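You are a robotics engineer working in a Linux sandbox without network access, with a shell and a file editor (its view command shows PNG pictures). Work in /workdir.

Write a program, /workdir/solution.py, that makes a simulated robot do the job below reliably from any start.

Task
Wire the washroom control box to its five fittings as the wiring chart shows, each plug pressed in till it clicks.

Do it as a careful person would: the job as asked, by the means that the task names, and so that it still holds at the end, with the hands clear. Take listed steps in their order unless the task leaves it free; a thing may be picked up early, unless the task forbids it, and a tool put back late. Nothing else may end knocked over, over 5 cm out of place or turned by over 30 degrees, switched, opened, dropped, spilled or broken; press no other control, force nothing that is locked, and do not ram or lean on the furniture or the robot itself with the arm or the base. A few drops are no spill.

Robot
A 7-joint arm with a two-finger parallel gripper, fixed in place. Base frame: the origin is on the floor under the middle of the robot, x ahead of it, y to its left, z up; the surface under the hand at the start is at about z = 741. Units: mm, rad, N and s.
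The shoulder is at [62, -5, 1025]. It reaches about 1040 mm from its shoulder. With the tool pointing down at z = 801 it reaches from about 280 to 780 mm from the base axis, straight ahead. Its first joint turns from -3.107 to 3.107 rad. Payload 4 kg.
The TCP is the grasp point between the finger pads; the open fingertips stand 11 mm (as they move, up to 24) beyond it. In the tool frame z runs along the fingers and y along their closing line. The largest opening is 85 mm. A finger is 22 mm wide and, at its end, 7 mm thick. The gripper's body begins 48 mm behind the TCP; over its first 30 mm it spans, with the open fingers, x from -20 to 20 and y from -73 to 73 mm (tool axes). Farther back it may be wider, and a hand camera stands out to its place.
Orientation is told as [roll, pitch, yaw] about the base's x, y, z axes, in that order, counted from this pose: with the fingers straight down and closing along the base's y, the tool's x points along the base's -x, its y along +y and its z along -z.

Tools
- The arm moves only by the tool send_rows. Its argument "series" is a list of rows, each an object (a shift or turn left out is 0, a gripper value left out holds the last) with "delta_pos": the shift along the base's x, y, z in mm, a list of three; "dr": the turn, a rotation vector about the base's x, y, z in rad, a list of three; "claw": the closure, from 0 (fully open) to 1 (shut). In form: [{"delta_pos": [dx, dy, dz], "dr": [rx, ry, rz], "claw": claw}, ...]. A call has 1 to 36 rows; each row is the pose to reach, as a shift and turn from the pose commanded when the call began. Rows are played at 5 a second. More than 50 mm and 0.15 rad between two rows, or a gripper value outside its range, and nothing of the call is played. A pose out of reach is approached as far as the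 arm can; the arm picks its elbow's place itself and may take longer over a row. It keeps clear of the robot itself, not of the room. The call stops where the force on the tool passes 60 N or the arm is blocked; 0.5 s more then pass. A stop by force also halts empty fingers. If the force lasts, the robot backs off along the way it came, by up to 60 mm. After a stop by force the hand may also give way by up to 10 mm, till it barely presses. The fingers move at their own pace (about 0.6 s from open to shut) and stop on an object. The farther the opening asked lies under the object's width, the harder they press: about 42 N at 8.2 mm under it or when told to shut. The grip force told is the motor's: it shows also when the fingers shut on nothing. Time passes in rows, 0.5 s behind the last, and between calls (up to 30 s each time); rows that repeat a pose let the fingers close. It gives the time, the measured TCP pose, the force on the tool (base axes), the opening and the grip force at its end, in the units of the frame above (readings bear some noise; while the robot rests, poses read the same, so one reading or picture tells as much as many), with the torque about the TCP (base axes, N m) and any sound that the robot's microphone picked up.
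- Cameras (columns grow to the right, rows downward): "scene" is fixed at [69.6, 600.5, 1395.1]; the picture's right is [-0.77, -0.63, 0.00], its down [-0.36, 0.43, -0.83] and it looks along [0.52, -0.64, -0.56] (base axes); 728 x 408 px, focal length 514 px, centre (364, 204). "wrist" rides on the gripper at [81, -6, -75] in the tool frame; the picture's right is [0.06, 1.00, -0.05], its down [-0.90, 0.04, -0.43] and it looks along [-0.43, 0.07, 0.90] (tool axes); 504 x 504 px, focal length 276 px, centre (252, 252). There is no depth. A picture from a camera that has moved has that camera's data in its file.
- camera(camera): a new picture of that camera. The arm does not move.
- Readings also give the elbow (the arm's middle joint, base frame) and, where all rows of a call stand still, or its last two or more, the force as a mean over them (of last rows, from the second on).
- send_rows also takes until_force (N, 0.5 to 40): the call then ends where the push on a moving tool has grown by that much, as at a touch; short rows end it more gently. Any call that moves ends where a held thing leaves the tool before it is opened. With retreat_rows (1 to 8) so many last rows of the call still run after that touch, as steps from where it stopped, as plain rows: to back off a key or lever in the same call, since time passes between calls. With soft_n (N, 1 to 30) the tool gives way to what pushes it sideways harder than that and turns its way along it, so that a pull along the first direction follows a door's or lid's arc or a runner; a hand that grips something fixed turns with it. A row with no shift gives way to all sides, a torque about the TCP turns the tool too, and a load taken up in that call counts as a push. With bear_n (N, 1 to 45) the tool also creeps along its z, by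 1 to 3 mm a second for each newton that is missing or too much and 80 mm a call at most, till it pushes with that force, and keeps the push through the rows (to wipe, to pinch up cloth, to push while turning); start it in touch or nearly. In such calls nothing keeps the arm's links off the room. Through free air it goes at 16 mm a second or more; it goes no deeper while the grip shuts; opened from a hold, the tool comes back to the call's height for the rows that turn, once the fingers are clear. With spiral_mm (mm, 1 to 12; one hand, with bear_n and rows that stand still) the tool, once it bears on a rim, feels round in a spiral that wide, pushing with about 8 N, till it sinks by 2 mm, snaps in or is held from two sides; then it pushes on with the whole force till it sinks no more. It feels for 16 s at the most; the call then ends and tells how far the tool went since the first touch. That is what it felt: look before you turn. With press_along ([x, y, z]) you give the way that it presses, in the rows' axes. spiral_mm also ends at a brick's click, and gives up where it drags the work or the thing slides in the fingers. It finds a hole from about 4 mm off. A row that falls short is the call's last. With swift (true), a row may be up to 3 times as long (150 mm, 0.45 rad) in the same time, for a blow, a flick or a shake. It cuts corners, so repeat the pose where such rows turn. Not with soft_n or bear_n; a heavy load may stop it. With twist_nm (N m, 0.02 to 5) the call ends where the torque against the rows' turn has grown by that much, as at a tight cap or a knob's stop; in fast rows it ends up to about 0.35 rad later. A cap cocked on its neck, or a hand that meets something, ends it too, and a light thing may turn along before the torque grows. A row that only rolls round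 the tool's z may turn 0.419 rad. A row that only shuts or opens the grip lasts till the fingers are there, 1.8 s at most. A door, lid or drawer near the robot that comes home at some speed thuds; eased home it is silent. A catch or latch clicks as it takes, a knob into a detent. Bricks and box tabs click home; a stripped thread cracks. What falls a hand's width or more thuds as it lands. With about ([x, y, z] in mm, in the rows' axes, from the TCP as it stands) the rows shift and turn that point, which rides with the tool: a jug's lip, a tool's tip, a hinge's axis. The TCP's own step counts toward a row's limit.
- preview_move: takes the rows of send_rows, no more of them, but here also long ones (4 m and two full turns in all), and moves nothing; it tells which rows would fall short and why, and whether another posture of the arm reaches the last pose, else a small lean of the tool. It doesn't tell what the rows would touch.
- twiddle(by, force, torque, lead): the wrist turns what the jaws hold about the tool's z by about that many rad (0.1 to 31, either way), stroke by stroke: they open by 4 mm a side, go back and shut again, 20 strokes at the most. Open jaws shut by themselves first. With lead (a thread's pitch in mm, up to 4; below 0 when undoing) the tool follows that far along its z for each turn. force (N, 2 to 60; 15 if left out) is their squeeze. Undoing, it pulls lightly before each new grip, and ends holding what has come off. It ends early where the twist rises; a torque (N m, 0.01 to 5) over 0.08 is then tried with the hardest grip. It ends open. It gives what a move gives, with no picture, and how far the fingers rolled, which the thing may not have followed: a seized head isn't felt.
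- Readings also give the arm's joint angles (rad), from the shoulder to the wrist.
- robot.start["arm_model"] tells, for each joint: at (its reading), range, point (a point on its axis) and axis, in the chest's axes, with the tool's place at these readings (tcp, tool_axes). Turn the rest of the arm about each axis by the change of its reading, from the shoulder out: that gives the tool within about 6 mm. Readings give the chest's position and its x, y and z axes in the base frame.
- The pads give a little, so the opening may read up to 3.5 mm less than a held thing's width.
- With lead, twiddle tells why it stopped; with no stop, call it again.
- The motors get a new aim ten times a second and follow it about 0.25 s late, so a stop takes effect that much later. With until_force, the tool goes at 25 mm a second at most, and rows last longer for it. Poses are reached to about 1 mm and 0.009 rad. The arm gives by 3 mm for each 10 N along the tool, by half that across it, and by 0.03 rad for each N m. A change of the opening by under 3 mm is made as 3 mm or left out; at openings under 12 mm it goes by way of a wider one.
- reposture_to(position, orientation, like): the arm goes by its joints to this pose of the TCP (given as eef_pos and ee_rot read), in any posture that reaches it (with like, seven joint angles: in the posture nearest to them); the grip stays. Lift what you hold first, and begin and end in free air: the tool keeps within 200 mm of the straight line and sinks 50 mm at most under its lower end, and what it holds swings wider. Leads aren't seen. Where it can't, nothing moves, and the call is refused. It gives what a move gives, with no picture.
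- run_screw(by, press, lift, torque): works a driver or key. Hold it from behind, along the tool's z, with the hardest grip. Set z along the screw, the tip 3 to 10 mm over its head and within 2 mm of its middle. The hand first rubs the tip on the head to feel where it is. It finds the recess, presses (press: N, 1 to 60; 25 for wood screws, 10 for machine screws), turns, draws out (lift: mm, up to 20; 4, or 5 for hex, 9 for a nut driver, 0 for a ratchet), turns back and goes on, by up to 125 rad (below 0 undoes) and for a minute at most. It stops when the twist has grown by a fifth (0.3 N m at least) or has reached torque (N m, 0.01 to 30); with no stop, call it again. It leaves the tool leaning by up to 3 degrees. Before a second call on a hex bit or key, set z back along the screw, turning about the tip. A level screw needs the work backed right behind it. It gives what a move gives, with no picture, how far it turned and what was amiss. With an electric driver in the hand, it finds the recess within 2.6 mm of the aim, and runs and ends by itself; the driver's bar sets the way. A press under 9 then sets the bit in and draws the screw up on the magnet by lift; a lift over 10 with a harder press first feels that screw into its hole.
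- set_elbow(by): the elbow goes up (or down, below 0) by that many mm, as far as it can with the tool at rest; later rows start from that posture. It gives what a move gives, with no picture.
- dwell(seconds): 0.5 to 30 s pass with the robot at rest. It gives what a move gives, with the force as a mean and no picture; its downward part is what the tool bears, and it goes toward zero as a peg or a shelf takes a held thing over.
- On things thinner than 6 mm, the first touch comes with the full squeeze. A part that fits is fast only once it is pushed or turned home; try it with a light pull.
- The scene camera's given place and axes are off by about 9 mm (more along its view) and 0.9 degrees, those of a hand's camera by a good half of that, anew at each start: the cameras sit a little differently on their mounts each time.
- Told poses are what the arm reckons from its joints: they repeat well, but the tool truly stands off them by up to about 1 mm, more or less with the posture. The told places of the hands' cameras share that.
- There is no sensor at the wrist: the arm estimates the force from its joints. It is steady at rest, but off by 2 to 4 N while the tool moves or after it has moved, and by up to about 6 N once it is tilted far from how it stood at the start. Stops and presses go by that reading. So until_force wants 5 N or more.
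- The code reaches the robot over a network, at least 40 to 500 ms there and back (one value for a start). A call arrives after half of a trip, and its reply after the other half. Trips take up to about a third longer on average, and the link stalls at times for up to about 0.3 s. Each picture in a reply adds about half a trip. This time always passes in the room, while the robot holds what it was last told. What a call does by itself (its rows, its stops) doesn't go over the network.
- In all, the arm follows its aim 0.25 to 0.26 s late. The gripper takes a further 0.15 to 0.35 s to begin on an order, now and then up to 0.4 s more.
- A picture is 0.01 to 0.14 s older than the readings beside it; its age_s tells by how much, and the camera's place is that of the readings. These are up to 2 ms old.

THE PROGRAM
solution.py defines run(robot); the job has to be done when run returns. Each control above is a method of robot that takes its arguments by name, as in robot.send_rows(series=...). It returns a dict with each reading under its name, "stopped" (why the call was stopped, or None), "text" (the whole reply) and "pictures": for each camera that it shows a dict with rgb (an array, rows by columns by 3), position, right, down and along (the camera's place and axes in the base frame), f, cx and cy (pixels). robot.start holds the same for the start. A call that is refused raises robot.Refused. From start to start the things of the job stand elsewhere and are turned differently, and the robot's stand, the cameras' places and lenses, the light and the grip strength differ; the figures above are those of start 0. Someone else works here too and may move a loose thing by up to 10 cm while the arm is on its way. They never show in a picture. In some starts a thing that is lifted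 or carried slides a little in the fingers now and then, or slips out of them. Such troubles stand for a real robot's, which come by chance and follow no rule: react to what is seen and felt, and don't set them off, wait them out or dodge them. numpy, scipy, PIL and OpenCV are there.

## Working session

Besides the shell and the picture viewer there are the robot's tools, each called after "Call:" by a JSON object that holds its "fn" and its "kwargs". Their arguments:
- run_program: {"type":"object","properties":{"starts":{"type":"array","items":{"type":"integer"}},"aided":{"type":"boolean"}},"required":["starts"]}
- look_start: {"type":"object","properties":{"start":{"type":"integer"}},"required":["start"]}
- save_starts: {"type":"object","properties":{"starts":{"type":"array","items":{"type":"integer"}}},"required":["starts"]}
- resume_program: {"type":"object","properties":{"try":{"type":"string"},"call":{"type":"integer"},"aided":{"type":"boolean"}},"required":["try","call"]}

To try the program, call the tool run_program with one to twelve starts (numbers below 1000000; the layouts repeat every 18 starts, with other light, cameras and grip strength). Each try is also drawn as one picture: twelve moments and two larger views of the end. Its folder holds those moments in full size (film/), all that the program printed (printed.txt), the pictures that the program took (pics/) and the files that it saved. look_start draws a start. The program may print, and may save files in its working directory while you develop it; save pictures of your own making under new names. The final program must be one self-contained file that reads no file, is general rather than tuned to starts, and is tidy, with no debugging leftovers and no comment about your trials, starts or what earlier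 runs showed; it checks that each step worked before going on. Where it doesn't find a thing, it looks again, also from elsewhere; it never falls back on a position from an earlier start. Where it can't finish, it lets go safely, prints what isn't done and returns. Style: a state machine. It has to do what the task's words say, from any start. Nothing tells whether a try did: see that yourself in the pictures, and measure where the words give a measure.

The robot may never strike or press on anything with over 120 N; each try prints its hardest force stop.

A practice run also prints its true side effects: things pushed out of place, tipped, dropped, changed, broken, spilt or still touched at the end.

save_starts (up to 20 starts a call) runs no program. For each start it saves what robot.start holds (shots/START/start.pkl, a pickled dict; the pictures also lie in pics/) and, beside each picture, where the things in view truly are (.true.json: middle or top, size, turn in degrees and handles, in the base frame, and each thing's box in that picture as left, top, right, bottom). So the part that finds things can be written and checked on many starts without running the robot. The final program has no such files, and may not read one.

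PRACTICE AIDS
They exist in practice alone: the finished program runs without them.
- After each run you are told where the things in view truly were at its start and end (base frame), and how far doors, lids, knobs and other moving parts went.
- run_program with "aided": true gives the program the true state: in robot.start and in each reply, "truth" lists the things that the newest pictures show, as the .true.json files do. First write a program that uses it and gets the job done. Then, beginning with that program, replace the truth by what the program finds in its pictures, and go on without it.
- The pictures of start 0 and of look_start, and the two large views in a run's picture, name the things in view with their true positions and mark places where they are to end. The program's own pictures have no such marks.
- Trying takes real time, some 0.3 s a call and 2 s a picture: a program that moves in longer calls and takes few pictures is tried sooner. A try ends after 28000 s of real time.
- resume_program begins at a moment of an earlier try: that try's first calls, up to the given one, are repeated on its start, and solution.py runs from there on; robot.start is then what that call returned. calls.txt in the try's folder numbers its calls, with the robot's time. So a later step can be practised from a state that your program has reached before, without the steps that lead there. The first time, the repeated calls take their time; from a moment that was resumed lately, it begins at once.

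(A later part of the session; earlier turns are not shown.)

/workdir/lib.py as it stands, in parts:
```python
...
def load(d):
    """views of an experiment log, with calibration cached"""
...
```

```bash
cd /workdir; wc -l src/*.py; cat src/j_job.py
```

```text
   80 src/a_head.py
  148 src/b_arm.py
  100 src/c_cam.py
  137 src/d_sock.py
  248 src/f_plug.py
   92 src/g_chart.py
  108 src/h_bench.py
  214 src/i_plan.py
  522 src/j_job.py
 1649 total

# ---------------------------------------------------------------- the job

class State(enum.Enum):
    FIND_SOCKETS = enum.auto()
    READ_CHART = enum.auto()
    FEEL_TABLE = enum.auto()
    CHOOSE = enum.auto()
    INSPECT = enum.auto()
    PICK = enum.auto()
    TAKE_UP = enum.auto()
    UNPLUG = enum.auto()
    LIFT_CLEAR = enum.auto()
    PAY_OUT = enum.auto()
    CARRY = enum.auto()
    INSERT = enum.auto()
    RELEASE = enum.auto()
    LAY_DOWN = enum.auto()
    CHECK = enum.auto()
    LET_GO = enum.auto()
    WITHDRAW = enum.auto()
    REPORT = enum.auto()
    DONE = enum.auto()


class Job:
    """The state machine. Each state is the method of its name, which returns the next state."""

    TRIES = 14          # for each lead
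    NOSE_UP = 0.02      # pushing bends the hand nose down by about as much

    def __init__(self, robot):
        self.robot = robot
        self.arm = Arm(robot)
        self.camera = Camera(robot, self.arm)
        self.bench = self.pilot = None
        self.labels = []                        # the lettering above each socket
        self.wiring = {}                        # colour: its two sockets
        self.tries = collections.Counter()      # colour: how often it has been gone for
        self.widths = []                        # of the plugs gripped so far
        self.since_click = 0                    # tries since a plug last went home
        self.misses = []                        # tool poses of grasps that came to nothing
        self.doubts = []                        # places from which a plug has seemed to be gone
        self.pressed_at = {}                    # socket: the tool's pose when its plug went home
        self.overview, self.closeups = [], []
        self.plug = self.socket = self.grasp = None
        self.held = None                        # the plug's pose in the tool frame

    def run(self):
        """Runs the states. After a fault the hand lets go and takes stock; after several, it gives up."""
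        state, faults = State.FIND_SOCKETS, 0
        while state is not State.DONE:
            try:
                state = getattr(self, state.name.lower())()
            except Exception as fault:
                print(f"{state.name} broke off: {fault!r}")
                faults += 1
                state = State.LET_GO if faults < 6 else State.WITHDRAW if faults == 6 else State.REPORT

    # -------- getting to know the bench

    def views_from(self, poses):
        return [self.camera.shoot() for pose in poses if self.arm.swing(pose)]

    def find_sockets(self):
        """Finds the ten sockets from afar, then measures them, and the camera, from near by."""
        aimed, views = self.camera.aimed, []
        for ahead, aside in ((715, 80), (715, 220), (680, -80), (820, 60)):
            views += self.views_from(
                aimed(np.array([ahead, aside + y, 790.0]), 0, dip, distance) for y, dip, distance in
                ((-210, 0.95, 400), (-240, 0.6, 300), (-80, 0.6, 300), (80, 0.6, 300), (240, 0.6, 300),
                 (210, 0.95, 400)))
            row = find_socket_row(views, np.arange(720, 860, 2.0))
            if row is None or len(sockets := list_sockets(views, row)) < 10:
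                continue
            views += self.views_from(
                aimed(sockets[k], rotvec(row.R)[2] + turn, dip, 230) for k, turn, dip in
                ((1, 0, 0.55), (2, -0.6, 0.7), (5, -0.6, 0.45), (5, 0, 0.78), (5, 0.6, 0.45),
                 (7, 0.6, 0.7), (8, 0, 0.55)))
            sockets, sightings = calibrate(self.camera, views, row, sockets)
            row = row_frame(sockets)
            if sightings.min() >= 2 and np.abs(row.into(sockets)[:, [0, 2]]).max() < 3:
                self.bench = Bench(sockets)
                self.pilot = Pilot(self.arm, self.camera, self.bench)
                self.labels = [socket_label(views, row, socket) for socket in sockets]
                return State.READ_CHART
        return State.WITHDRAW

    def read_chart(self):
        for aside, distance in ((0, 440), (-90, 400), (90, 400), (0, 360), (0, 520)):
            middle = self.bench.row.out([230, aside - 20, 230])
            for scene in self.pilot.look(middle, [(0, dip, distance) for dip in (0.5, 0.58, 0.66)]):
                self.wiring = read_chart(scene, self.labels) or {}
                if self.wiring:
                    return State.FEEL_TABLE
        return State.WITHDRAW

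    def survey(self, back=120, turn=0.0):
        """Takes new pictures of all the table in front of the board."""
        frame = self.bench.frame
        sweep = np.linspace(-330, 330, 4) * (1 if frame.into(self.arm.pose.p)[1] < 0 else -1)
        choices = [(turn, 1.2, 350), (turn, 1.05, 380), (0, 1.35, 350), (0, 0.9, 420)]
        self.overview = [scene for y in sweep for scene in self.pilot.look(frame.out([-back, y, 0]), choices)]

    def feel_table(self):
        """Touches a bare spot with the fingertips, till two touches agree on the table's height."""
        arm, bench = self.arm, self.bench
        self.survey()
        places, room = free_places(self.overview, bench, bench.row.R[:, 1])
        merit = np.minimum(room, 45) - 0.05 * np.linalg.norm(places - bench.frame.out([-130, 0, 0]), axis=1)
        arm.grip(15)
        for place in places[np.argsort(-merit)[:60:20]]:
            down, heights = jaws_at(Pose(place, bench.row.R), 0, 0, 0.25, 0, 15), []
            if not self.pilot.travel(down.shifted(18 * UP)):
                continue
            while len(heights) < 5 and arm.move(down.shifted(-15 * UP), step=1, until_force=6):
                heights.append(arm.pose.out([11, 0, tip_reach(15)])[2])
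                arm.move(arm.aim.shifted(4 * UP))
                if len(heights) > 1 and np.ptp(heights[-2:]) < 1:
                    bench.table = heights[-2]
                    return State.CHOOSE
        return State.WITHDRAW

    # -------- one plug

    def wanted(self):
        """For each lead that is not done, its empty sockets."""
        return {colour: empty for colour, sockets in self.wiring.items()
                if (empty := [k for k in sockets if k not in self.bench.seated])}

    def hopeful(self):
        """The same for those leads only that have tries left."""
        return {colour: empty for colour, empty in self.wanted().items() if self.tries[colour] < self.TRIES}

    def loose_plugs(self, scenes, colour, around=None):
        found = find_plugs(scenes, colour, self.bench.frame, self.bench.half, around)
        homes = [self.bench.home(k).p for k in self.bench.seated]
        return [plug for _, plug in found if all(np.linalg.norm(plug.pose.p - home) > 20 for home in homes)]

    def choose(self):
        """Looks over the table and settles which plug goes into which socket next."""
        wanted = self.hopeful()
        if self.arm.heard("pop") or not wanted:
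            return State.CHECK
        begun = {colour: sockets for colour, sockets in wanted.items() if len(sockets) == 1}
        if begun and self.since_click >= 4:
            return self.lay_anew(next(iter(begun)))
        wanted = begun or wanted
        for outlook in ((120, 0.0), (60, 0.5), (230, -0.5)):
            if not self.overview:
                self.survey(*outlook)
            loose = {colour: plugs[:len(sockets)] for colour, sockets in wanted.items()
                     if (plugs := self.loose_plugs(self.overview, colour))}
            if not self.bench.length and (whole := [plugs for plugs in loose.values() if len(plugs) == 2]):
                self.bench.length = lead_length(whole, self.overview, self.bench.table)
            if loose and self.bench.length:
                least = min(self.tries[colour] // 4 for colour in loose)
                first = {colour: loose[colour] for colour in loose if self.tries[colour] // 4 == least}
                self.plug = choose_plug(first, wanted, self.misses, self.overview, self.bench)
                self.socket = wanted[self.plug.colour][0]
                return State.INSPECT
            self.overview = []
        if begun:
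            return self.lay_anew(next(iter(begun)))
        self.tries.update(dict.fromkeys(wanted, self.TRIES // 2))
        return State.CHECK

    def start_over(self):
        self.overview = []
        return State.CHOOSE

    def lay_anew(self, colour):
        """A lead's second plug cannot be taken where it lies, so its first one has to come out."""
        self.socket, = self.bench.seated.intersection(self.wiring[colour])
        self.plug = Plug(colour, self.bench.home(self.socket), self.bench.half)
        return State.UNPLUG

    def measure_plug(self, guess):
        """Fits the plug to the close-ups and tells if they show it. One that seems to lie
        level, or to rest on the table, is taken to do so."""
        likeness, plug = settle_plug(guess, self.closeups)
        slope, roll = plug.slope * (abs(plug.slope) > 0.03), plug.roll * (abs(plug.roll) > 0.12)
        axes = pointing(plug.yaw, slope) @ rot([roll, 0, 0])
        self.plug = Plug(plug.colour, Pose(plug.pose.p, axes), self.bench.half)
        gap = plug.pose.p[2] - self.plug.extent(UP) - self.bench.table
        if gap < 3:
            self.plug = self.plug.at(self.plug.pose.shifted(-gap * UP))
        return likeness > 0.55

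    def plan_grasp(self):
        """The best grasp that the arm can make and that has not just failed, or None."""
        def repeats(tool):
            return sum(np.linalg.norm(tool.p - miss.p) < 12 and abs(tool.R[:, 1] @ miss.R[:, 1]) > 0.95
                       for miss in self.misses)

        upright = Pose(self.plug.pose.p, pointing(self.plug.yaw, self.plug.slope))
        ranked = rank_grasps(self.plug, self.closeups, self.bench)
        for _, grasp in sorted(ranked, key=lambda pair: pair[0] + 10 * repeats(pair[1].tool)):
            pushing = [self.bench.entering(socket, 22) @ upright.inverse() @ grasp.tool
                       for socket in self.wanted()[self.plug.colour] if grasp.for_socket]
            if (self.pilot.allows(grasp.tool, grasp.opening, 3)
                    and self.pilot.allows(self.hover(grasp.tool), grasp.opening)
                    and self.pilot.allows(self.pilot.raised(grasp.tool, 150), grasp.opening)
                    and all(self.arm.joints_for(tool) is not None for tool in pushing)):
                return grasp
        return None

    @staticmethod
    def hover(tool):
        return tool.shifted(-50 * tool.R[:, 2])

    def inspect(self):
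        """Looks at the plug from three sides and plans how to take it."""
        colour, place = self.plug.colour, self.plug.pose.p
        self.tries[colour] += 1
        self.since_click += 1
        self.closeups = []
        aslant, above = ((1.2, 0.95), (0.8, 0.9), (0.5, 0.8)), ((0, 1.25), (0, 1.1), (0, 0.9), (0, 0.7))
        for side, angles in ((-1, aslant), (0, above), (1, aslant)):
            self.closeups += self.pilot.look(place, [(side * turn, dip, distance) for turn, dip in angles
                                                     for distance in (215, 250, 290)])
        plugs = self.loose_plugs(self.closeups, colour, place)[:len(self.wanted()[colour])]
        guess = min(plugs, key=lambda plug: np.linalg.norm(plug.pose.p - place), default=self.plug)
        if len(self.closeups) < 2 or not self.measure_plug(guess):
            return self.start_over()
        self.grasp = self.plan_grasp()
        return State.PICK if self.grasp else self.start_over()

    def pick(self):
        """Makes sure that the plug is still there, goes down, grips and checks the grip."""
        arm, grasp = self.arm, self.grasp
        arm.grip(grasp.opening)
        if not self.pilot.travel(self.hover(grasp.tool)):
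            self.misses.append(grasp.tool)
            return self.start_over()
        scene, before = Scene(self.camera.shoot(), self.bench.frame), self.plug
        if before.likeness(scene)[0] > min(before.likeness(earlier)[0] for earlier in self.closeups) - 0.35:
            self.closeups.append(scene)
            self.plug = before.fitted([scene], LYING, 2.0) if grasp.for_socket else before
        elif all(np.linalg.norm(before.pose.p - place) > 4 for place in self.doubts):
            self.doubts.append(before.pose.p)
            return self.start_over()
        plug = self.plug
        upright = Pose([*plug.pose.p[:2], before.pose.p[2]], pointing(plug.yaw, before.slope))
        target = upright @ Pose(before.pose.p, pointing(before.yaw, before.slope)).inverse() @ grasp.tool
        arm.aim = arm.pose
        arm.move(target, step=4, until_force=8)
        if np.linalg.norm(arm.pose.p - target.p) < 2.5:
            arm.grip(0)
            self.held = Pose(arm.pose.into(upright.p), target.R.T @ upright.R)
            if not grasp.for_socket and arm.opening > 1:
                return State.LAY_DOWN
            if grasp.for_socket and 2 * plug.half - 1.5 < arm.opening < 2 * plug.extent(target.R[:, 1]) + 1.5:
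                self.held.p[1] = 0.0
                if abs(before.roll) < 0.1:
                    self.widths.append(arm.opening)
                    self.bench.half = np.median(self.widths) / 2
                return State.TAKE_UP
            arm.grip(grasp.opening)
        self.misses.append(grasp.tool)
        arm.move(self.hover(target), step=10)
        return self.start_over()

    def holding(self, plug_pose):
        """The tool's pose that puts the held plug at this pose."""
        return plug_pose @ self.held.inverse()

    def tow(self, *targets):
        """Moves with a lead in the hand, and gives up where it snags twice. Tells if the hand got there."""
        arm, snags = self.arm, []
        poses = arm.path(targets, step=12)
        while poses:
            if arm.play(poses[:18], until_force=9):
                if arm.opening < 1 or any(arm.aim.distance(snag) < 40 for snag in snags):
                    return False
                snags.append(arm.aim)
                poses = arm.path(poses[np.argmin([arm.aim.distance(pose) for pose in poses[:18]]):], step=12)
            else:
                poses = poses[18:]
            if arm.aim.p[2] > self.bench.table + 60:
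                arm.regain_posture()
        return True

    def plug_sits_well(self):
        """Looks at the plug in the hand. A small shift up or down is taken into account."""
        scene = Scene(self.camera.shoot(), self.bench.frame, margin=0)
        meant = scene.tool @ self.held
        found = self.plug.at(meant @ Pose(np.zeros(3), rot([0.6 * self.plug.roll, 0, 0])))
        found = found.fitted([scene], (1.0, 0.5, 1.5, 0.02 + abs(self.plug.roll), 0.02, 0.02, 0.03), 4.0)
        drop = meant.into(found.pose.out([Plug.PIN * found.half, 0, 0]))[2]
        self.held = self.held @ Pose([0, 0, drop], np.eye(3))
        NOTE('in hand', round(drop, 1), meant.into(found.pose.p), round(found.likeness(scene)[0], 2))
        return found.likeness(scene)[0] > 0.6 and abs(drop) < 4

    def holds_plug(self):
        return self.arm.opening > 1.5 * self.bench.half

    def take_up(self):
        """Lifts the plug forward and nose up, so that a cord that lay across its boot slides off."""
        arm, bench = self.arm, self.bench
        now = self.plug.at(arm.aim @ self.held)
        course = [arm.aim.shifted(-30 * arm.aim.R[:, 2])]
        if max(burdens(self.plug, self.closeups, bench).values()) > 1.5:
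            x, y, _ = bench.frame.into(now.pose.p + 50 * heading(now.yaw))
            ahead = bench.frame.out([min(x, -70), y, 0]) - now.pose.p
            tilted = (self.holding(Pose(now.pose.p + ahead + height * UP, pointing(now.yaw, slope)))
                      for height, slope in ((100, 0.9), (85, 0.7), (70, 0.5)))
            course = [arm.aim.shifted(8 * UP), arm.aim.shifted(0.7 * ahead + 25 * UP),
                      *itertools.islice((tool for tool in tilted if self.pilot.allows(tool, 15, 10)), 1)]
            NOTE('shed', len(course))
        if not self.tow(*course):
            return State.LAY_DOWN
        return self.way_on()

    def way_on(self):
        """With a lead's first plug in the hand, the lead is lifted clear before it is plugged in."""
        return State.LIFT_CLEAR if len(self.wanted()[self.plug.colour]) == 2 else State.CARRY

    def unplug(self):
        """Takes the plug as it was held when it went into its socket, and pulls it out."""
        arm, bench = self.arm, self.bench
        self.tries[self.plug.colour] += 1
        self.since_click = 0
        tool = self.pressed_at[self.socket].shifted(self.plug.pose.p - bench.home(self.socket).p)
        above = tool.shifted(bench.row.R @ [-16, 0, 70])
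        self.grasp = Grasp(tool, 2 * bench.half + 12, True)
        self.survey()
        self.closeups = []
        arm.grip(self.grasp.opening)
        if not self.pilot.travel(above):
            return self.start_over()
        if not arm.move(tool, step=4, until_force=8):
            arm.grip(0)
            self.held = arm.pose.inverse() @ self.plug.pose
            gone = not self.holds_plug()
            if not arm.move(tool.shifted(-40 * bench.row.R[:, 0]), step=2) and (gone or self.holds_plug()):
                arm.heard("pop")
                bench.seated.remove(self.socket)
                return State.LET_GO if gone else self.way_on()
            arm.move(tool, step=2)
            arm.grip(self.grasp.opening)
        arm.move(above, step=20)
        return State.CHECK

    def dangling(self, point):
        """The tool's pose from which the held lead hangs down from the point, or None out of reach."""
        for slope in np.arange(0, 1.1, 0.2):
            tool = self.holding(Pose(point, pointing(self.bench.yaw, slope)) @ Pose([45, 0, 0], np.eye(3)))
            tool = tool.shifted(11 * self.bench.row.R[:, 0])
            if self.arm.joints_for(tool.shifted(15 * UP)) is not None:
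                return tool
        return None

    def lift_clear(self):
        """Lifts the whole lead off the table, so that it slides out from among the others."""
        frame = self.bench.frame
        place = lifting_place(self.plug, self.overview, self.bench)
        x, y, _ = np.clip(frame.into(place), (-220, -360, 0), (-100, 360, 0))
        low = self.holding(Pose(frame.out([x, y, 130]), frame.R))
        tops = (self.dangling(frame.out([x - back, share * y, self.bench.length + 50]))
                for share in (1, 0.8, 0.5) for back in (50, 0, 100))
        top = next(filter(None, tops), None)
        return State.PAY_OUT if top and self.tow(low, top) else State.LAY_DOWN

    def pay_out(self):
        """Sets the hanging plug on bare table and draws the cord aside, so that the plug lies down."""
        colour = self.plug.colour
        for landing in rank_landings(self.overview, self.bench, colour, self.wiring[colour]):
            course = [self.dangling(landing.place + aside * landing.way + (self.bench.length - drop) * UP)
                      for aside, drop in ((-23, -50), (-23, 30), (90, 70), (190, 150))]
            if all(course):
                self.socket = landing.socket
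                NOTE('landing', self.socket, self.bench.frame.into(landing.place), np.degrees(np.arctan2(-landing.way[1], -landing.way[0])).round(), self.bench.length)
                done = self.tow(course[0]) and not self.arm.move(*course[1:], step=12, until_force=9)
                return State.CARRY if done else State.LAY_DOWN
        return State.CARRY

    def carry(self):
        """Brings the plug over the other leads in front of its socket."""
        arm, row = self.arm, self.bench.row
        x, y, z = row.into((arm.aim @ self.held).p)
        clear = arm.aim.shifted(row.R @ [min(-100 - x, 0), 0, max(35 - z, 0)])
        before = self.holding(self.bench.entering(self.socket, -85, self.NOSE_UP)).shifted(35 * UP)
        ready = self.tow(clear, before) and self.holds_plug() and self.plug_sits_well()
        return State.INSERT if ready else State.LAY_DOWN

    def feel_for_socket(self):
        arm = self.arm
        tip = (arm.pose @ self.held).out([Plug.PIN * self.bench.half, 0, 0])
        arm.play([arm.aim] * 3, bear_n=28, spiral_mm=3, press_along=self.bench.row.R[:, 0].tolist(),
                 about=(tip - arm.pose.p).tolist())

    def push(self, force):
        self.arm.move(self.arm.aim.shifted(self.bench.row.R @ [22, 0, 4]), step=1.5, until_force=force)

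    def ease_off(self):
        """Draws back till the hand barely presses, each time by as much as the arm gives way."""
        arm, axis = self.arm, self.bench.row.R[:, 0]
        for _ in range(12):
            if arm.force @ axis > -6:
                break
            arm.move(arm.aim.shifted(0.15 * (arm.force @ axis) * axis), rest=1)
            NOTE('ease', arm.force, self.bench.row.into(arm.pose.p))
        arm.aim = arm.pose

    def insert(self):
        """Feels for the socket and presses till the plug clicks; where it jams, at other slopes."""
        arm, axis = self.arm, self.bench.row.R[:, 0]

        def at(depth, slope=0.0):
            return self.holding(self.bench.entering(self.socket, depth, self.NOSE_UP + slope))

        arm.move(at(-28).shifted(30 * UP), at(-22), step=15, rest=1)
        for slope in (0.0, -0.09, 0.09):
            arm.aim = arm.pose
            arm.move(at(-6, slope), step=5, until_force=8)
            arm.heard("snap")
            for effort in (lambda: arm.move(at(14, slope), step=1.5, until_force=7),
                           self.feel_for_socket, lambda: self.push(38), self.ease_off):
                effort()
                if arm.heard("snap"):
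                    return State.RELEASE
            arm.move(arm.aim.shifted(-18 * axis), step=4)
            if not self.holds_plug():
                break
        arm.move(at(-60).shifted(35 * UP), step=15)
        return State.LAY_DOWN

    def release(self):
        """Presses the clicked plug fully home, lets go and draws the fingers out upward."""
        arm, axis = self.arm, self.bench.row.R[:, 0]
        if arm.force @ axis > -12:
            self.push(15)
        self.ease_off()
        self.pressed_at[self.socket] = arm.pose
        arm.grip(2 * self.bench.half + 9)
        NOTE('opened', arm.force, self.bench.row.into(arm.pose.p))
        arm.move(arm.aim.shifted(70 * UP - 16 * axis), step=20)
        self.bench.seated.add(self.socket)
        self.misses, self.since_click = [], 0
        return self.start_over()

    def lay_down(self):
        """Lays the held plug on bare table, pointing at the board, to take it anew from there."""
        arm, bench = self.arm, self.bench
        if arm.opening < 1:
            return State.LET_GO
        now = self.plug.at(arm.pose @ self.held)
        places, room = free_places(self.overview + self.closeups, bench, bench.row.R[:, 0])
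        merit = (np.minimum(room, 26) - 0.07 * np.linalg.norm(places - now.pose.p, axis=1)
                 - 0.03 * np.linalg.norm(places - bench.entering(self.socket, -110).p, axis=1))
        for mate in bench.sockets[list(bench.seated.intersection(self.wiring[now.colour]))]:
            merit -= 0.3 * np.maximum(np.linalg.norm(places - mate, axis=1) - 340, 0)
        turn = wrap(bench.yaw - now.yaw)
        turn -= np.clip(turn, -0.7, 0.7)
        goals = (Pose(place + (bench.half + 1) * UP, rot((now.yaw + share * turn) * UP))
                 for share in (1, 0.7, 0.4, 0) for place in places[np.argsort(-merit)[:60:3]])
        down = next((tool for tool in map(self.holding, goals) if self.pilot.allows(tool, 30, 10)
                     and abs(arm.joints_for(tool)[6] - arm.joints[6]) < 2.9), arm.aim)
        tips = down.out(box_corners((-11, -8, tip_reach(0)), (11, 8, 0)))
        down = down.shifted(UP * max(bench.table + 2 - tips[:, 2].min(), 0))
        self.tow(self.pilot.raised(arm.aim, 55), self.pilot.raised(arm.aim, 85), down.shifted(60 * UP))
        arm.move(arm.aim.shifted(UP * (down.p[2] - arm.aim.p[2])), step=4, until_force=8)
        self.plug = self.plug.at(arm.pose @ self.held)
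        arm.grip(max(arm.opening + 10, 20))
        arm.move(self.hover(arm.aim), step=15)
        self.misses.append(self.grasp.tool)
        self.survey()
        return State.INSPECT if self.since_click % 4 else State.CHOOSE

    # -------- the end

    def check(self):
        """Looks at every socket that took a plug. One that has lost it is wired again, and a plug
        that stands out is pressed in anew."""
        bench = self.bench
        colours = {socket: colour for colour, sockets in self.wiring.items() for socket in sockets}
        for socket in sorted(bench.seated):
            home = Plug(colours[socket], bench.home(socket), bench.half)
            scenes = [scene for dips in ((1.15, 1.05, 0.95), (0.8, 0.7)) for scene in
                      self.pilot.look(home.pose.p, [(0, dip, 220) for dip in dips])]
            if not scenes:
                continue
            gap = seated_gap(home, scenes[0])
            self.socket, self.plug = socket, home.at(home.pose.shifted(-gap * bench.row.R[:, 0]))
            NOTE('check', socket, gap, [round(float(self.plug.likeness(scene)[0]), 2) for scene in scenes])
            there = np.mean([self.plug.likeness(scene) for scene in scenes]) > 0.3
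            if there and gap > 3 and self.tries[home.colour] < self.TRIES:
                return State.UNPLUG
            if gap > 3 or not there:
                bench.seated.remove(socket)
        return self.start_over() if self.hopeful() else State.WITHDRAW

    def let_go(self):
        """After a mishap: puts down what may still be in the hand, then takes stock."""
        arm, bench = self.arm, self.bench
        if not self.tries:
            return State.FIND_SOCKETS
        if arm.opening > 1 and arm.reading["grasp_force"] > 5:
            x, _, z = bench.frame.into(arm.pose.p)
            back = arm.aim.shifted(bench.row.R @ [min(-80 - x, 0), 0, 0])
            arm.move(back, back.shifted(min(32 - z, 0) * UP), step=5, until_force=10)
        arm.grip(max(arm.opening, 28))
        return self.start_over()

    def withdraw(self):
        if self.pilot:
            self.pilot.open_wide()
            self.pilot.stand_back()
        return State.REPORT

    def report(self):
        if not self.wiring:
            missing = "chart" if self.bench else "sockets"
            print(f"Not done: the {missing} could not be made out, so nothing is wired.")
        for colour, sockets in self.wanted().items():
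            print(f"Not done: {len(sockets)} of the {colour} lead's plugs could not be plugged in.")
        return State.DONE


def run(robot):
    Job(robot).run()
```

```bash
cd /workdir; python3 - <<'E'
import cv2,numpy as np
d='runs/024_start655511/pics/'
ims=[]
for n in (519,523,527,521,525,529):
    im=cv2.imread(d+f'{n}_wrist.png')[::-1,::-1][190:320,160:345]
    ims.append(cv2.resize(im,None,fx=3.5,fy=3.5,interpolation=cv2.INTER_CUBIC))
cv2.imwrite('v/a.png',np.vstack([np.hstack(ims[:3]),np.hstack(ims[3:])]))
E
```

```text
(no output)
```

View /workdir/v/a.png

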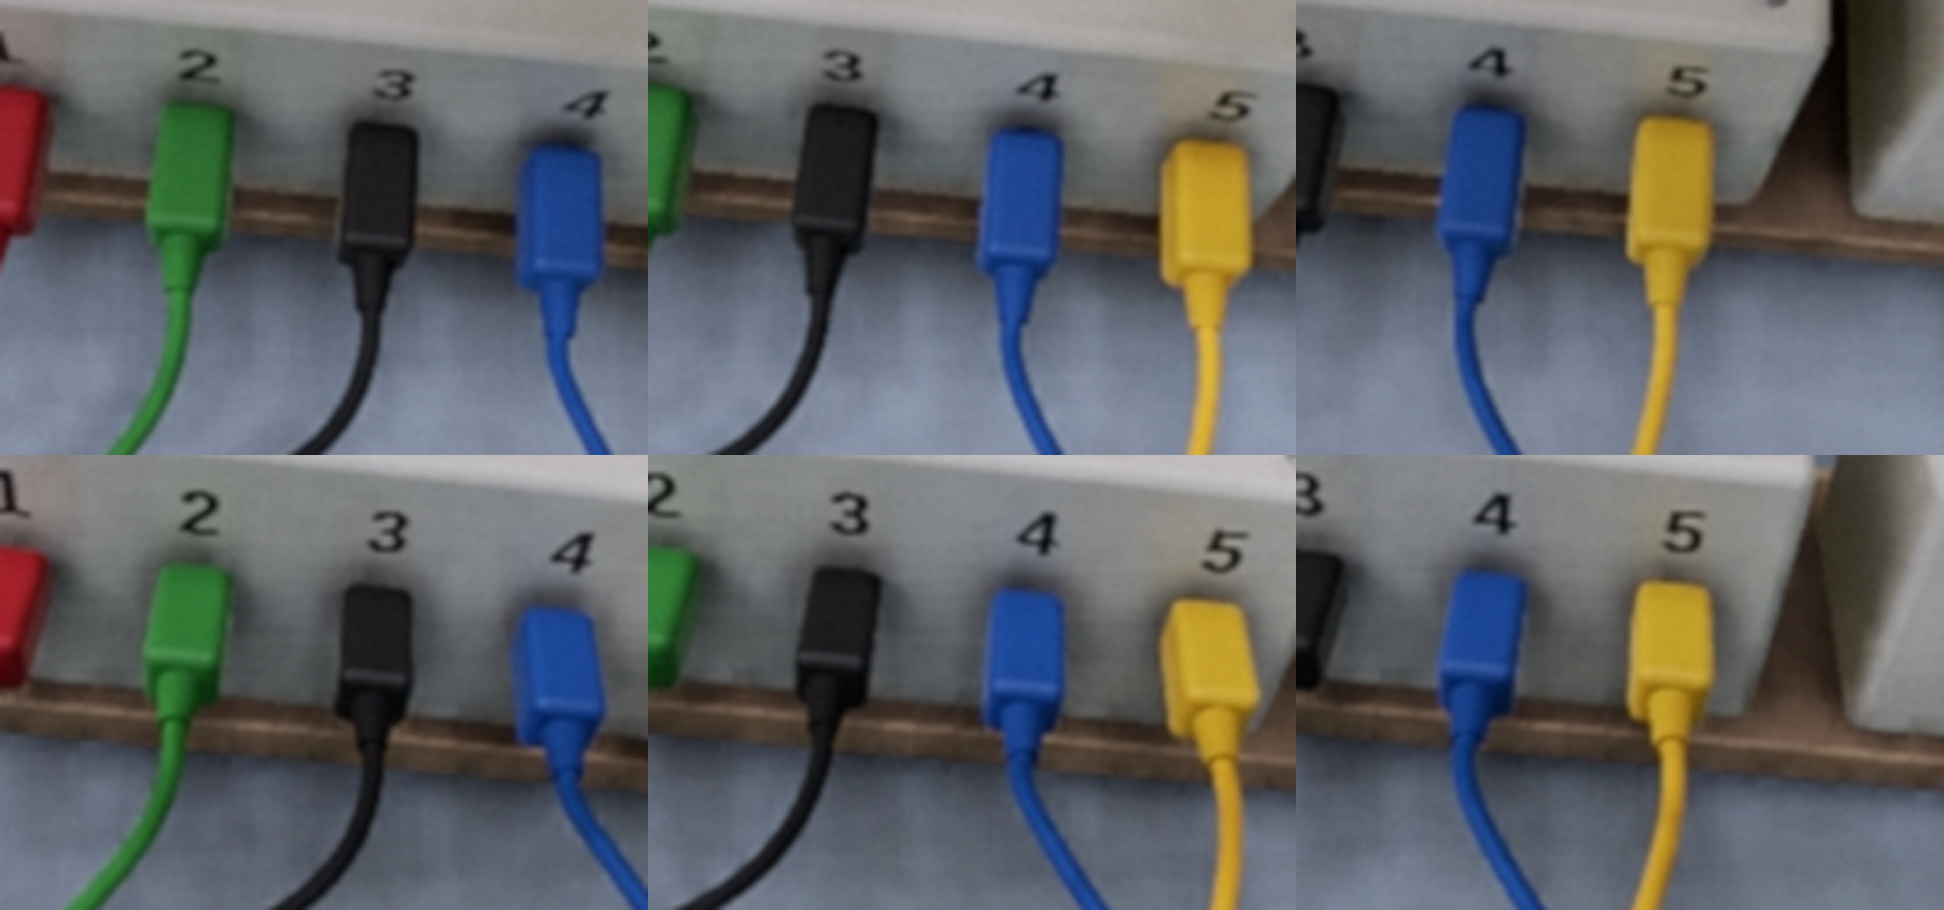

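```bash
cd /workdir; for n in 173 209; do python3 -c "
import json;d=json.load(open('runs/024_start655511/pics/${n}_wrist.json'));print(d)"; done; cat src/b_arm.py; cat dev.py; cat src/h_bench.py; grep -n "def seated_gap" -A16 src/*.py; cp solution.py final_v1.py; md5sum solution.py
```

```text
{'position': [508.2, -2.7, 900.2], 'right': [-0.0926, 0.9907, -0.1001], 'down': [0.7515, 0.1354, 0.6457], 'along': [0.6533, -0.0154, -0.757], 'f': 309.4, 'cx': 252.0, 'cy': 252.0, 'age_s': 0.026}
{'position': [522.3, -225.2, 900.4], 'right': [-0.0903, 0.991, -0.0986], 'down': [0.7502, 0.1327, 0.6477], 'along': [0.6551, -0.0154, -0.7554], 'f': 309.4, 'cx': 252.0, 'cy': 252.0, 'age_s': 0.051}

# ---------------------------------------------------------------- the arm

class Kinematics:
    """The arm's model. It works with the elbow swung out and the wrist flipped, where
    no joint comes near its end while the hand camera is on the robot's side."""

    POSTURE = np.array([0.6, 1.0, 1.1, 1.6, 1.9, -1.0, 0.8])

    def __init__(self, start):
        model = start["arm_model"]
        self.chest = Pose(start["chest position"], np.transpose(start["chest axes"]))
        self.at = np.array(model["at"])
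        self.points = np.array(model["point"])
        self.axes = unit(np.array(model["axis"]))
        self.tool = Pose(model["tcp"], np.transpose(model["tool_axes"]))
        self.low, self.high = np.transpose(model["range"]) + [[0.12], [-0.12]]

    def forward(self, joints):
        """The tool's pose and its Jacobian."""
        frame, points, axes = self.chest, [], []
        for point, axis, angle in zip(self.points, self.axes, joints - self.at):
            points.append(frame.out(point))
            axes.append(frame.R @ axis)
            turn = rot(axis * angle)
            frame = frame @ Pose(point - turn @ point, turn)
        tool = frame @ self.tool
        return tool, np.hstack([np.cross(axes, tool.p - np.array(points)), axes]).T

    def solve(self, target, elbow):
        """Joint angles for the pose with the third joint at `elbow`, or None out of reach."""
        joints = self.POSTURE.copy()
        bearing = np.arctan2(target.p[1], target.p[0])
        yaw = np.arctan2(-target.R[0, 1], target.R[1, 1])
        joints[0] += bearing
        joints[2] = elbow
        joints[6] = np.clip(joints[6] + yaw - bearing, -2.8, 2.8)
        free, weights = [0, 1, 3, 4, 5, 6], np.repeat([1.0, 300.0], 3)
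        for _ in range(40):
            tool, jacobian = self.forward(joints)
            error = weights * np.r_[target.p - tool.p, rotvec(target.R @ tool.R.T)]
            if np.linalg.norm(error) < 0.3:
                return joints
            part = weights[:, None] * jacobian[:, free]
            step = np.linalg.solve(part.T @ part + 25 * np.eye(6), part.T @ error)
            joints[free] += step * min(1.0, 0.4 / np.abs(step).max())
            joints = np.clip(joints, self.low, self.high)
        return None


class Arm:
    """Moves the tool and keeps the latest readings."""

    def __init__(self, robot):
        self.robot = robot
        self.kinematics = Kinematics(robot.start)
        self.reading = robot.start
        self.aim = self.pose    # the pose last commanded
        self.sounds = ""

    @property
    def pose(self):
        turn = Rotation.from_euler("xyz", self.reading["ee_rot"]).as_matrix()
        return Pose(self.reading["eef_pos"], turn @ TOOL_DOWN)

    @property
    def force(self):
        return np.array(self.reading["ft_force"], float)

    @property
    def opening(self):
        return self.reading["gripper_width"]

    @property
    def joints(self):
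        return np.array(self.reading["joint angles"], float)

    def take(self, reading):
        self.reading = reading
        self.sounds += reading.get("heard") or ""

    def heard(self, sound):
        """Tells if there was such a sound since it was last asked for."""
        found, self.sounds = sound in self.sounds, self.sounds.replace(sound, "")
        return found

    def joints_for(self, target):
        for elbow in (1.1, 1.4, 0.8, 1.7):
            if (joints := self.kinematics.solve(target, elbow)) is not None:
                return joints
        return None

    def play(self, poses, opening=None, **options):
        """Plays one row for each pose. Returns why the arm stopped early, or None."""
        for first in range(0, len(poses), 36):
            part = poses[first:first + 36]
            rows = [{"delta_pos": (pose.p - self.aim.p).tolist(),
                     "dr": rotvec(pose.R @ self.aim.R.T).tolist()} for pose in part]
            if opening is not None:
                for row in rows:
                    row["claw"] = float(np.clip(1 - opening / 85.0, 0, 1))
            self.take(self.robot.send_rows(series=rows, **options))
            stopped = self.reading["stopped"]
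            if not stopped and np.linalg.norm(self.pose.p - part[-1].p) > 15:
                stopped = "fell short"
            self.aim = self.pose if stopped or "bear_n" in options else part[-1]
            if stopped:
                return stopped
        return None

    def path(self, targets, step=40.0):
        """Poses along straight lines through the targets, `step` mm apart at most."""
        poses, last = [], self.aim
        for target in targets:
            shift, turn = target.p - last.p, rotvec(target.R @ last.R.T)
            count = int(max(np.linalg.norm(shift) / step, np.linalg.norm(turn) / 0.13)) + 1
            poses += [Pose(last.p + shift * k, rot(turn * k) @ last.R)
                      for k in np.arange(1, count + 1) / count]
            last = target
        return poses

    def move(self, *targets, step=40.0, rest=0, opening=None, **options):
        poses = self.path(targets, step)
        return self.play(poses + poses[-1:] * rest, opening, **options)

    def grip(self, opening):
        self.move(self.aim, opening=opening, rest=1)

    def swing(self, target):
        """Goes to a pose in free air and ends in the working posture. Tells if it got there."""
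        joints = self.joints_for(target)
        if joints is None:
            return False
        angles = Rotation.from_matrix(target.R @ TOOL_DOWN).as_euler("xyz")
        try:
            self.take(self.robot.reposture_to(
                position=target.p.tolist(), orientation=angles.tolist(), like=joints.tolist()))
        except self.robot.Refused:
            return False
        self.aim = self.pose if self.reading["stopped"] else target
        return not self.reading["stopped"]

    def regain_posture(self):
        """Swings the elbow out again if it has drifted in the course of the rows."""
        joints = self.joints_for(self.aim)
        if joints is not None and abs(joints[2] - self.joints[2]) > 0.4:
            self.swing(self.aim)



# ================= development wrapper
import pickle,traceback,time
def run(robot):
    np.set_printoptions(precision=1,suppress=True,linewidth=200)
    out=open('out.txt','w');log=[];st={'tag':'','truth':None}
    def P(*a): print(*a,file=out,flush=True)
    globals()['NOTE']=lambda *a: P('     :',*a)
    class R:
        start=robot.start;Refused=robot.Refused
        def camera(s,**k):
            r=robot.camera(**k)
            if k['camera']!='wrist': return r
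            p=r['pictures']['wrist'];st['truth']=r.get('truth')
            log.append((st['tag'],p,dict({k:v for k,v in job.arm.reading.items() if k not in('pictures','arm_model','text')},truth=r.get('truth'))));return r
        def note(s,r,n,k):
            k={a:b for a,b in k.items() if a in('until_force','bear_n')}
            if r['stopped'] or r.get('heard') or 'bear_n' in k or k.get('until_force')==38:
                P('     .',n,k,'t',r['time_s'],'F',np.array(r['ft_force']),'open',r['gripper_width'],r.get('heard'),(r['stopped'] or '')[11:42],((job.arm.__class__.pose.fget(type('A',(),{'reading':r}))@job.held).out([Plug.PIN*job.bench.half,0,0])-job.bench.sockets[job.socket])@job.bench.row.R if st['tag'] in('insert','release') else '')
            return r
        def send_rows(s,**k): return s.note(robot.send_rows(**k),'rows',k)
        def reposture_to(s,**k):
            try: return s.note(robot.reposture_to(**k),'swing',k)
            except robot.Refused as e: P('     . refused',str(e)[:30],job.arm.joints,np.array(k['like']));raise
    job=Job(R())
    def show(p): return f'{job.bench.frame.into(p.pose.p)} yaw {np.degrees(p.yaw):.0f} slope {np.degrees(p.slope):.1f} roll {np.degrees(p.roll):.0f}'
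    def true(p):
        T=[t for t in st['truth'] or () if t['name']==p.colour+' plug']
        if not T: return ''
        t=min(T,key=lambda t:np.linalg.norm(t['centre']-p.pose.p));return f"| true-est {p.pose.into(t['centre'])} yaw {t['yaw']+90} slope {t['tilt']-90}"
    def wrapstate(name):
        f=getattr(job,name)
        def g():
            st['tag']=name;n0=len(log);t0=time.process_time();x=''
            try: nxt=f()
            except Exception: P(traceback.format_exc());raise
            if name=='find_sockets' and job.bench: x=f'{job.bench.sockets[0]} {job.bench.sockets[-1]} {job.camera.error.p}'
            if name=='read_chart': x=job.wiring
            if name=='feel_table': x=f'{job.bench.table:.1f} {job.bench.row.p[2]-job.bench.table:.1f}'
            if nxt is State.INSPECT: x=f'{job.plug.colour}->{job.socket} {show(job.plug)}'
            if nxt is State.PICK: g_=job.grasp;x=f'{show(job.plug)} {true(job.plug)} GRASP {g_.for_socket} open {g_.opening:.0f} at {job.plug.pose.into(g_.tool.out([0,0,25]))} lean {np.arccos(-g_.tool.R[2,2]*.9999):.2f} turn {wrap(np.arctan2(-g_.tool.R[0,1],g_.tool.R[1,1])-job.plug.yaw):.1f}'
            if name=='pick': x=f'open {job.arm.opening} {true(job.plug)}'
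            if name=='carry' and len(log)>n0: x=true(job.plug.at(job.arm.pose@job.held))
            P(f"{job.arm.reading['time_s']:.0f}s #{n0}-{len(log)} cpu {time.process_time()-t0:.0f} {name}>{nxt.name}",x);return nxt
        setattr(job,name,g)
    for s in State:
        if s is not State.DONE: wrapstate(s.name.lower())
    try: job.run()
    except Exception: P(traceback.format_exc());print('CRASH')
    P('END',job.bench and sorted(job.bench.seated),dict(job.tries))
    if job.bench: pickle.dump((job.bench.sockets,job.camera.error.p,job.camera.error.R),open('cal.pkl','wb'));pickle.dump((job.bench.table,job.bench.half),open('table.pkl','wb'))
    pickle.dump((robot.start,[(t,{k:v for k,v in p.items() if k!='rgb'},r) for t,p,r in log]),open('log.pkl','wb'))

# ---------------------------------------------------------------- moving about the bench

@functools.lru_cache(maxsize=None)
def hand_points(opening):
    """Points all over the gripper, its camera and the wrist, in the tool frame."""
    boxes = [*gripper_boxes(opening), ((60, -34, -110), (115, 28, -62)),
             ((-62, -30, -120), (-40, 30, -80)), ((-42, -42, -260), (42, 42, -110))]
    return np.array([point for low, high in boxes for point in itertools.product(
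        *(np.linspace(a, b, 2 + int((b - a) / 14)) for a, b in zip(low, high)))])


class Bench:
    """The table, the board with its sockets, and what is plugged into them."""

    def __init__(self, sockets):
        self.sockets = sockets
        self.row = row_frame(sockets)
        self.yaw = rotvec(self.row.R)[2]
        self.table = self.row.p[2] - 48.0   # until it has been felt
        self.half = 7.4                     # a plug's half width, until one has been gripped
        self.length = None                  # of a lead, once it has been measured
        self.seated = set()

    @property
    def frame(self):
        return Pose([*self.row.p[:2], self.table], self.row.R)

    def entering(self, socket, depth, slope=0.0):
        """The pose of a plug whose tip is that deep in the socket."""
        return (Pose(self.sockets[socket], self.row.R) @ Pose([depth, 0, 0], rot([0, -slope, 0]))
                @ Pose([-Plug.PIN * self.half, 0, 0], np.eye(3)))

    def home(self, socket):
        return self.entering(socket, (Plug.PIN - Plug.BODY[0]) * self.half)

    def clearance(self, tool, opening):
        """How far the hand keeps from the board, the chart behind it and the seated plugs."""
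        local = self.frame.into(self.sockets)
        right, left, level = local[:, 1].min(), local[:, 1].max(), local[:, 2].mean()
        boxes = [((-15, right - 75, 0), (130, left + 75, 14)),
                 ((0, right - 50, 0), (130, left + 50, level + 42)),
                 ((14, right - 40, 0), (130, left + 40, level + 100)),
                 ((130, right, 0), (400, left, 400))]
        boxes += [(local[k] - [40, 8, 8], local[k] + [0, 8, 8]) for k in self.seated]
        low, high = np.transpose(boxes, (1, 0, 2))
        points = self.frame.into(tool.out(hand_points(round(opening))))[:, None]
        return np.linalg.norm(points - np.clip(points, low, high), axis=2).min()


class Pilot:
    """Takes the empty hand from place to place, over the board and the leads."""

    def __init__(self, arm, camera, bench):
        self.arm, self.camera, self.bench = arm, camera, bench

    def allows(self, tool, opening, margin=5.0):
        return self.bench.clearance(tool, opening) > margin and self.arm.joints_for(tool) is not None

    def raised(self, tool, height):
        """The pose lifted to that height over the table, and drawn back a little."""
        rise = max(self.bench.table + height - tool.p[2], 0.0)
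        return tool.shifted(rise * (UP - 0.2 * unit(tool.p * [1, 1, 0])))

    def swing_is_free(self, target):
        joints = self.arm.joints_for(target)
        if joints is None:
            return False
        way = [self.arm.kinematics.forward(q)[0] for q in np.linspace(self.arm.joints, joints, 16)]
        return all(tool.p[2] > self.bench.table + 85
                   and self.bench.clearance(tool, self.arm.opening) > 12 for tool in way)

    def travel(self, target):
        """Tells if the hand got there."""
        for height in (105, 150, 200, 270, 300):
            start, end = self.raised(self.arm.aim, height), self.raised(target, min(height, 270))
            if start.p[2] > self.arm.aim.p[2]:
                self.arm.move(start, step=25)
            if height == 300:
                self.stand_back()
            if self.swing_is_free(end) and self.arm.swing(end):
                return end.p[2] == target.p[2] or not self.arm.move(target, step=20, rest=1)
        return False

    def stand_back(self):
        """Takes the working posture high over the table and well away from the board."""
        place = self.bench.frame.out([-230, 0, 300])
        self.arm.move(self.raised(self.arm.aim, 220), Pose(place, self.arm.aim.R), step=25)
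        self.arm.swing(Pose(place, tool_axes(self.bench.yaw, 0.1)))

    def open_wide(self):
        if self.arm.opening < 80:
            for height in (105, 150, 200):
                if self.bench.clearance(self.raised(self.arm.aim, height), 85) > 12:
                    break
            self.arm.move(self.raised(self.arm.aim, height), step=25)
            self.arm.grip(85)

    def look(self, point, choices):
        """A scene of the point from the first of the (turn, dip, distance) choices that the
        arm can take, in a list that is empty if it can take none."""
        self.open_wide()
        for turn, dip, distance in choices:
            target = self.camera.aimed(point, self.bench.yaw + turn, dip, distance)
            if self.allows(target, 85, 18) and self.travel(target):
                return [Scene(self.camera.shoot(), self.bench.frame)]
        return []

src/f_plug.py:233:def seated_gap(home, scene):
src/f_plug.py-234-    """How far a plug stands out from its seated pose, by where the scene shows its body to end."""
src/f_plug.py-235-    gaps, across = np.arange(-10, 12, 0.5), np.linspace(-home.half, home.half, 30)
src/f_plug.py-236-    rear = home.pose.out(home.half * Plug.BODY * [-1, 0, -0.8])
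src/f_plug.py-237-    points = grid(rear, home.pose.R[:, 1], -home.pose.R[:, 0], across, gaps)
src/f_plug.py-238-    widths = scene.read(scene.strength[home.colour], points).sum(axis=1)
src/f_plug.py-239-    return min(gaps[(gaps >= 0) & (widths < 0.8 * widths.max())], default=gaps[-1])
src/f_plug.py-240-
src/f_plug.py-241-
src/f_plug.py-242-def distinct(found, least):
src/f_plug.py-243-    """The best of each group of overlapping (likeness, plug) pairs."""
src/f_plug.py-244-    kept = []
src/f_plug.py-245-    for score, plug in sorted(found, key=lambda pair: -pair[0]):
src/f_plug.py-246-        if score > least and not any(plug.overlaps(other) or other.overlaps(plug) for _, other in kept):
src/f_plug.py-247-            kept.append((score, plug))
src/f_plug.py-248-    return kept
cbb680621fbe255ece88b35bd70917b0  solution.py
```

```bash
cd /workdir; grep -n "def jaws_at" -A14 src/*.py; grep -n "def rank_grasps" -A50 src/i_plan.py; cat src/a_head.py | sed -n 1,80p
```

```text
src/i_plan.py:61:def jaws_at(frame, along, turn, lean, depth, opening):
src/i_plan.py-62-    """The tool's pose with the fingertips' middle at `along` on the frame's x axis and their
src/i_plan.py-63-    lowest corner `depth` under it, when they have shut to `opening`."""
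src/i_plan.py-64-    axes = tool_axes(turn, lean)
src/i_plan.py-65-    tips = np.array([along, 0, 11 * abs(np.sin(lean)) - depth])
src/i_plan.py-66-    return frame @ Pose(tips - axes[:, 2] * tip_reach(opening), axes)
src/i_plan.py-67-
src/i_plan.py-68-
src/i_plan.py-69-def obstruction(tool, opening, width, points, own):
src/i_plan.py-70-    """How much of the clutter is in the way of the fingers or would end up between them."""
src/i_plan.py-71-    x, y, z = tool.into(points).T
src/i_plan.py-72-    y, above = np.abs(y), tip_reach(opening) - z
src/i_plan.py-73-    swept = (np.abs(x) < 12) & (above > -0.5) & (y < opening / 2 + np.clip(7 + 0.35 * above, 7, 14))
src/i_plan.py-74-    return np.sum(swept & ~(own & (y < width / 2 + 2.5)))
src/i_plan.py-75-
77:def rank_grasps(plug, scenes, bench):
78-    """Ways to take the plug as (cost, grasp) pairs: square on its body, to plug it in, or
79-    askew or by its cord, to lay it somewhere better."""
80-    width, height = 2 * plug.extent(heading(plug.yaw + np.pi / 2)), plug.pose.p[2] - bench.table
81-    level = Pose(plug.pose.p, rot(plug.yaw * UP))
82-    sloped = Pose(plug.pose.p, pointing(plug.yaw, plug.slope))
83-    around = clutter(plug, scenes, plug.pose.p, bench.table)
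84-    ranked = []
85-
86-    def offer(cost, tool, opening, thickness, for_socket, near):
87-        cost += 0.25 * obstruction(tool, opening, thickness, *near)
88-        ranked.append((cost, Grasp(tool, opening, for_socket)))
89-
90-    for along, lean, depth, room in itertools.product((-1, -6, 1.5), (0.25, 0.37, 0.5), (5.2, 1.6), (10, 6)):
91-        cost = (0.3 * abs(along + 1) + 4 * (lean - 0.25) + 0.1 * (10 - room) + 12 * abs(plug.slope)
92-                + (depth < 5) * (4 * lean + 10 * abs(plug.roll)))
93-        offer(cost, jaws_at(sloped, along, 0, lean, depth, width), width + room, width, True, around)
94-    leans, flips = (0.25, 0.0, 0.5), (0, np.pi)
95-    for along, turn, flip, lean in itertools.product((0, -12, 14), (0, -0.5, 0.5, -0.9, 0.9), flips, leans):
96-        span = width * np.cos(turn) + 2 * width * abs(np.sin(turn))
97-        if not (along and turn):
98-            tool = jaws_at(level, along, turn + flip, lean, min(height - 5.5, 5), width)
99-            cost = 5 + 0.05 * abs(along) + 4 * abs(turn) + 0.3 * flip + abs(lean - 0.2)
100-            offer(cost, tool, span + 7, width, False, around)
101-    boot = Pose(plug.pose.out([-Plug.BODY[0] * plug.half - 13, 0, 0]), level.R)
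102-    for k, frame in enumerate([boot] + trace_cord(plug, scenes, bench.table, 112)[1::2]):
103-        near = clutter(plug, scenes, frame.p, bench.table)
104-        for flip, lean in itertools.product(flips, leans):
105-            tool = jaws_at(frame, 0, flip, lean, min(frame.p[2] - bench.table - 0.5, 7), 4)
106-            offer(6.5 + k + 0.3 * flip + 6 * lean, tool, 15, 6, False, near)
107-    return sorted(ranked, key=lambda pair: pair[0])
108-
109-
110-def cover(scenes, colour, points):
111-    """How surely each point has the colour in the nearest scene that shows it; NaN where none does."""
112-    distances = [np.linalg.norm(points - scene.pose.p, axis=-1) + 9999 * ~scene.shows(points)
113-                 for scene in scenes]
114-    layers = np.array([np.where(scene.shows(points), scene.has(colour, points), np.nan) for scene in scenes])
115-    return np.take_along_axis(layers, np.argmin(distances, axis=0)[None], 0)[0]
116-
117-
118-def free_places(scenes, bench, way, lifted=None):
119-    """Points of the table in front of the board, and how much bare table a plug that lay
120-    there along `way` would have around it, once the lead of the colour `lifted` is gone."""
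121-    frame = bench.frame
122-    local = grid(np.zeros(3), [0, 1, 0], [1, 0, 0], np.arange(-450, 450, 2.0), np.arange(-380, -30, 2.0))
123-    points = frame.out(local)
124-    bare = cover(scenes, "any", points) < 0.2
125-    if lifted:
126-        bare |= ndimage.binary_dilation(cover(scenes, lifted, points) > 0.2, iterations=3)
127-    for socket in frame.into(bench.sockets[list(bench.seated)]):
"""Wires the washroom control box to its five fittings as the wiring chart shows.

The wrist camera finds the sockets, and the chart is read by matching its fields to their labels.
Then, lead by lead: one plug is picked up, the lead is lifted out from among the others and laid
down in the open, and each plug in turn is pressed in till it is heard to click. At the end every
socket is looked at. The state machine is the class Job. Units are mm, rad and N.
"""
import collections
import enum
import functools
import itertools

import cv2
import numpy as np
from scipy import ndimage
from scipy.optimize import least_squares, linear_sum_assignment
from scipy.spatial import cKDTree
from scipy.spatial.transform import Rotation

UP = np.array([0.0, 0.0, 1.0])
TOOL_DOWN = np.diag([-1.0, 1.0, -1.0])


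# ---------------------------------------------------------------- geometry

def rot(vector):
    return Rotation.from_rotvec(vector).as_matrix()


def rotvec(matrix):
    return Rotation.from_matrix(matrix).as_rotvec()


def unit(vector):
    return vector / np.linalg.norm(vector, axis=-1, keepdims=True)


def wrap(angle):
    return (angle + np.pi) % (2 * np.pi) - np.pi


def heading(yaw):
    return np.array([np.cos(yaw), np.sin(yaw), 0.0])


def pointing(yaw, slope):
    """Axes whose x points along `yaw` and rises by `slope`, and whose y is level."""
    return rot(yaw * UP) @ rot([0.0, -slope, 0.0])


def tool_axes(yaw, lean):
    """The tool's axes when the fingers point down and, by `lean`, ahead along `yaw`."""
    return pointing(yaw, lean) @ TOOL_DOWN


class Pose:
    """A frame: its origin p and its axes as the columns of R."""

    def __init__(self, p, R):
        self.p, self.R = np.array(p, float), np.array(R, float)

    def __matmul__(self, other):
        return Pose(self.out(other.p), self.R @ other.R)

    def out(self, points):
        return np.asarray(points, float) @ self.R.T + self.p

    def into(self, points):
        return (np.asarray(points, float) - self.p) @ self.R

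    def inverse(self):
        return Pose(-self.p @ self.R, self.R.T)

    def shifted(self, by):
        return Pose(self.p + by, self.R)

    def distance(self, other):
        """How far apart two poses are, with a turn of 1 rad counted as 100 mm."""
        return np.linalg.norm(self.p - other.p) + 100 * np.linalg.norm(rotvec(self.R @ other.R.T))
```

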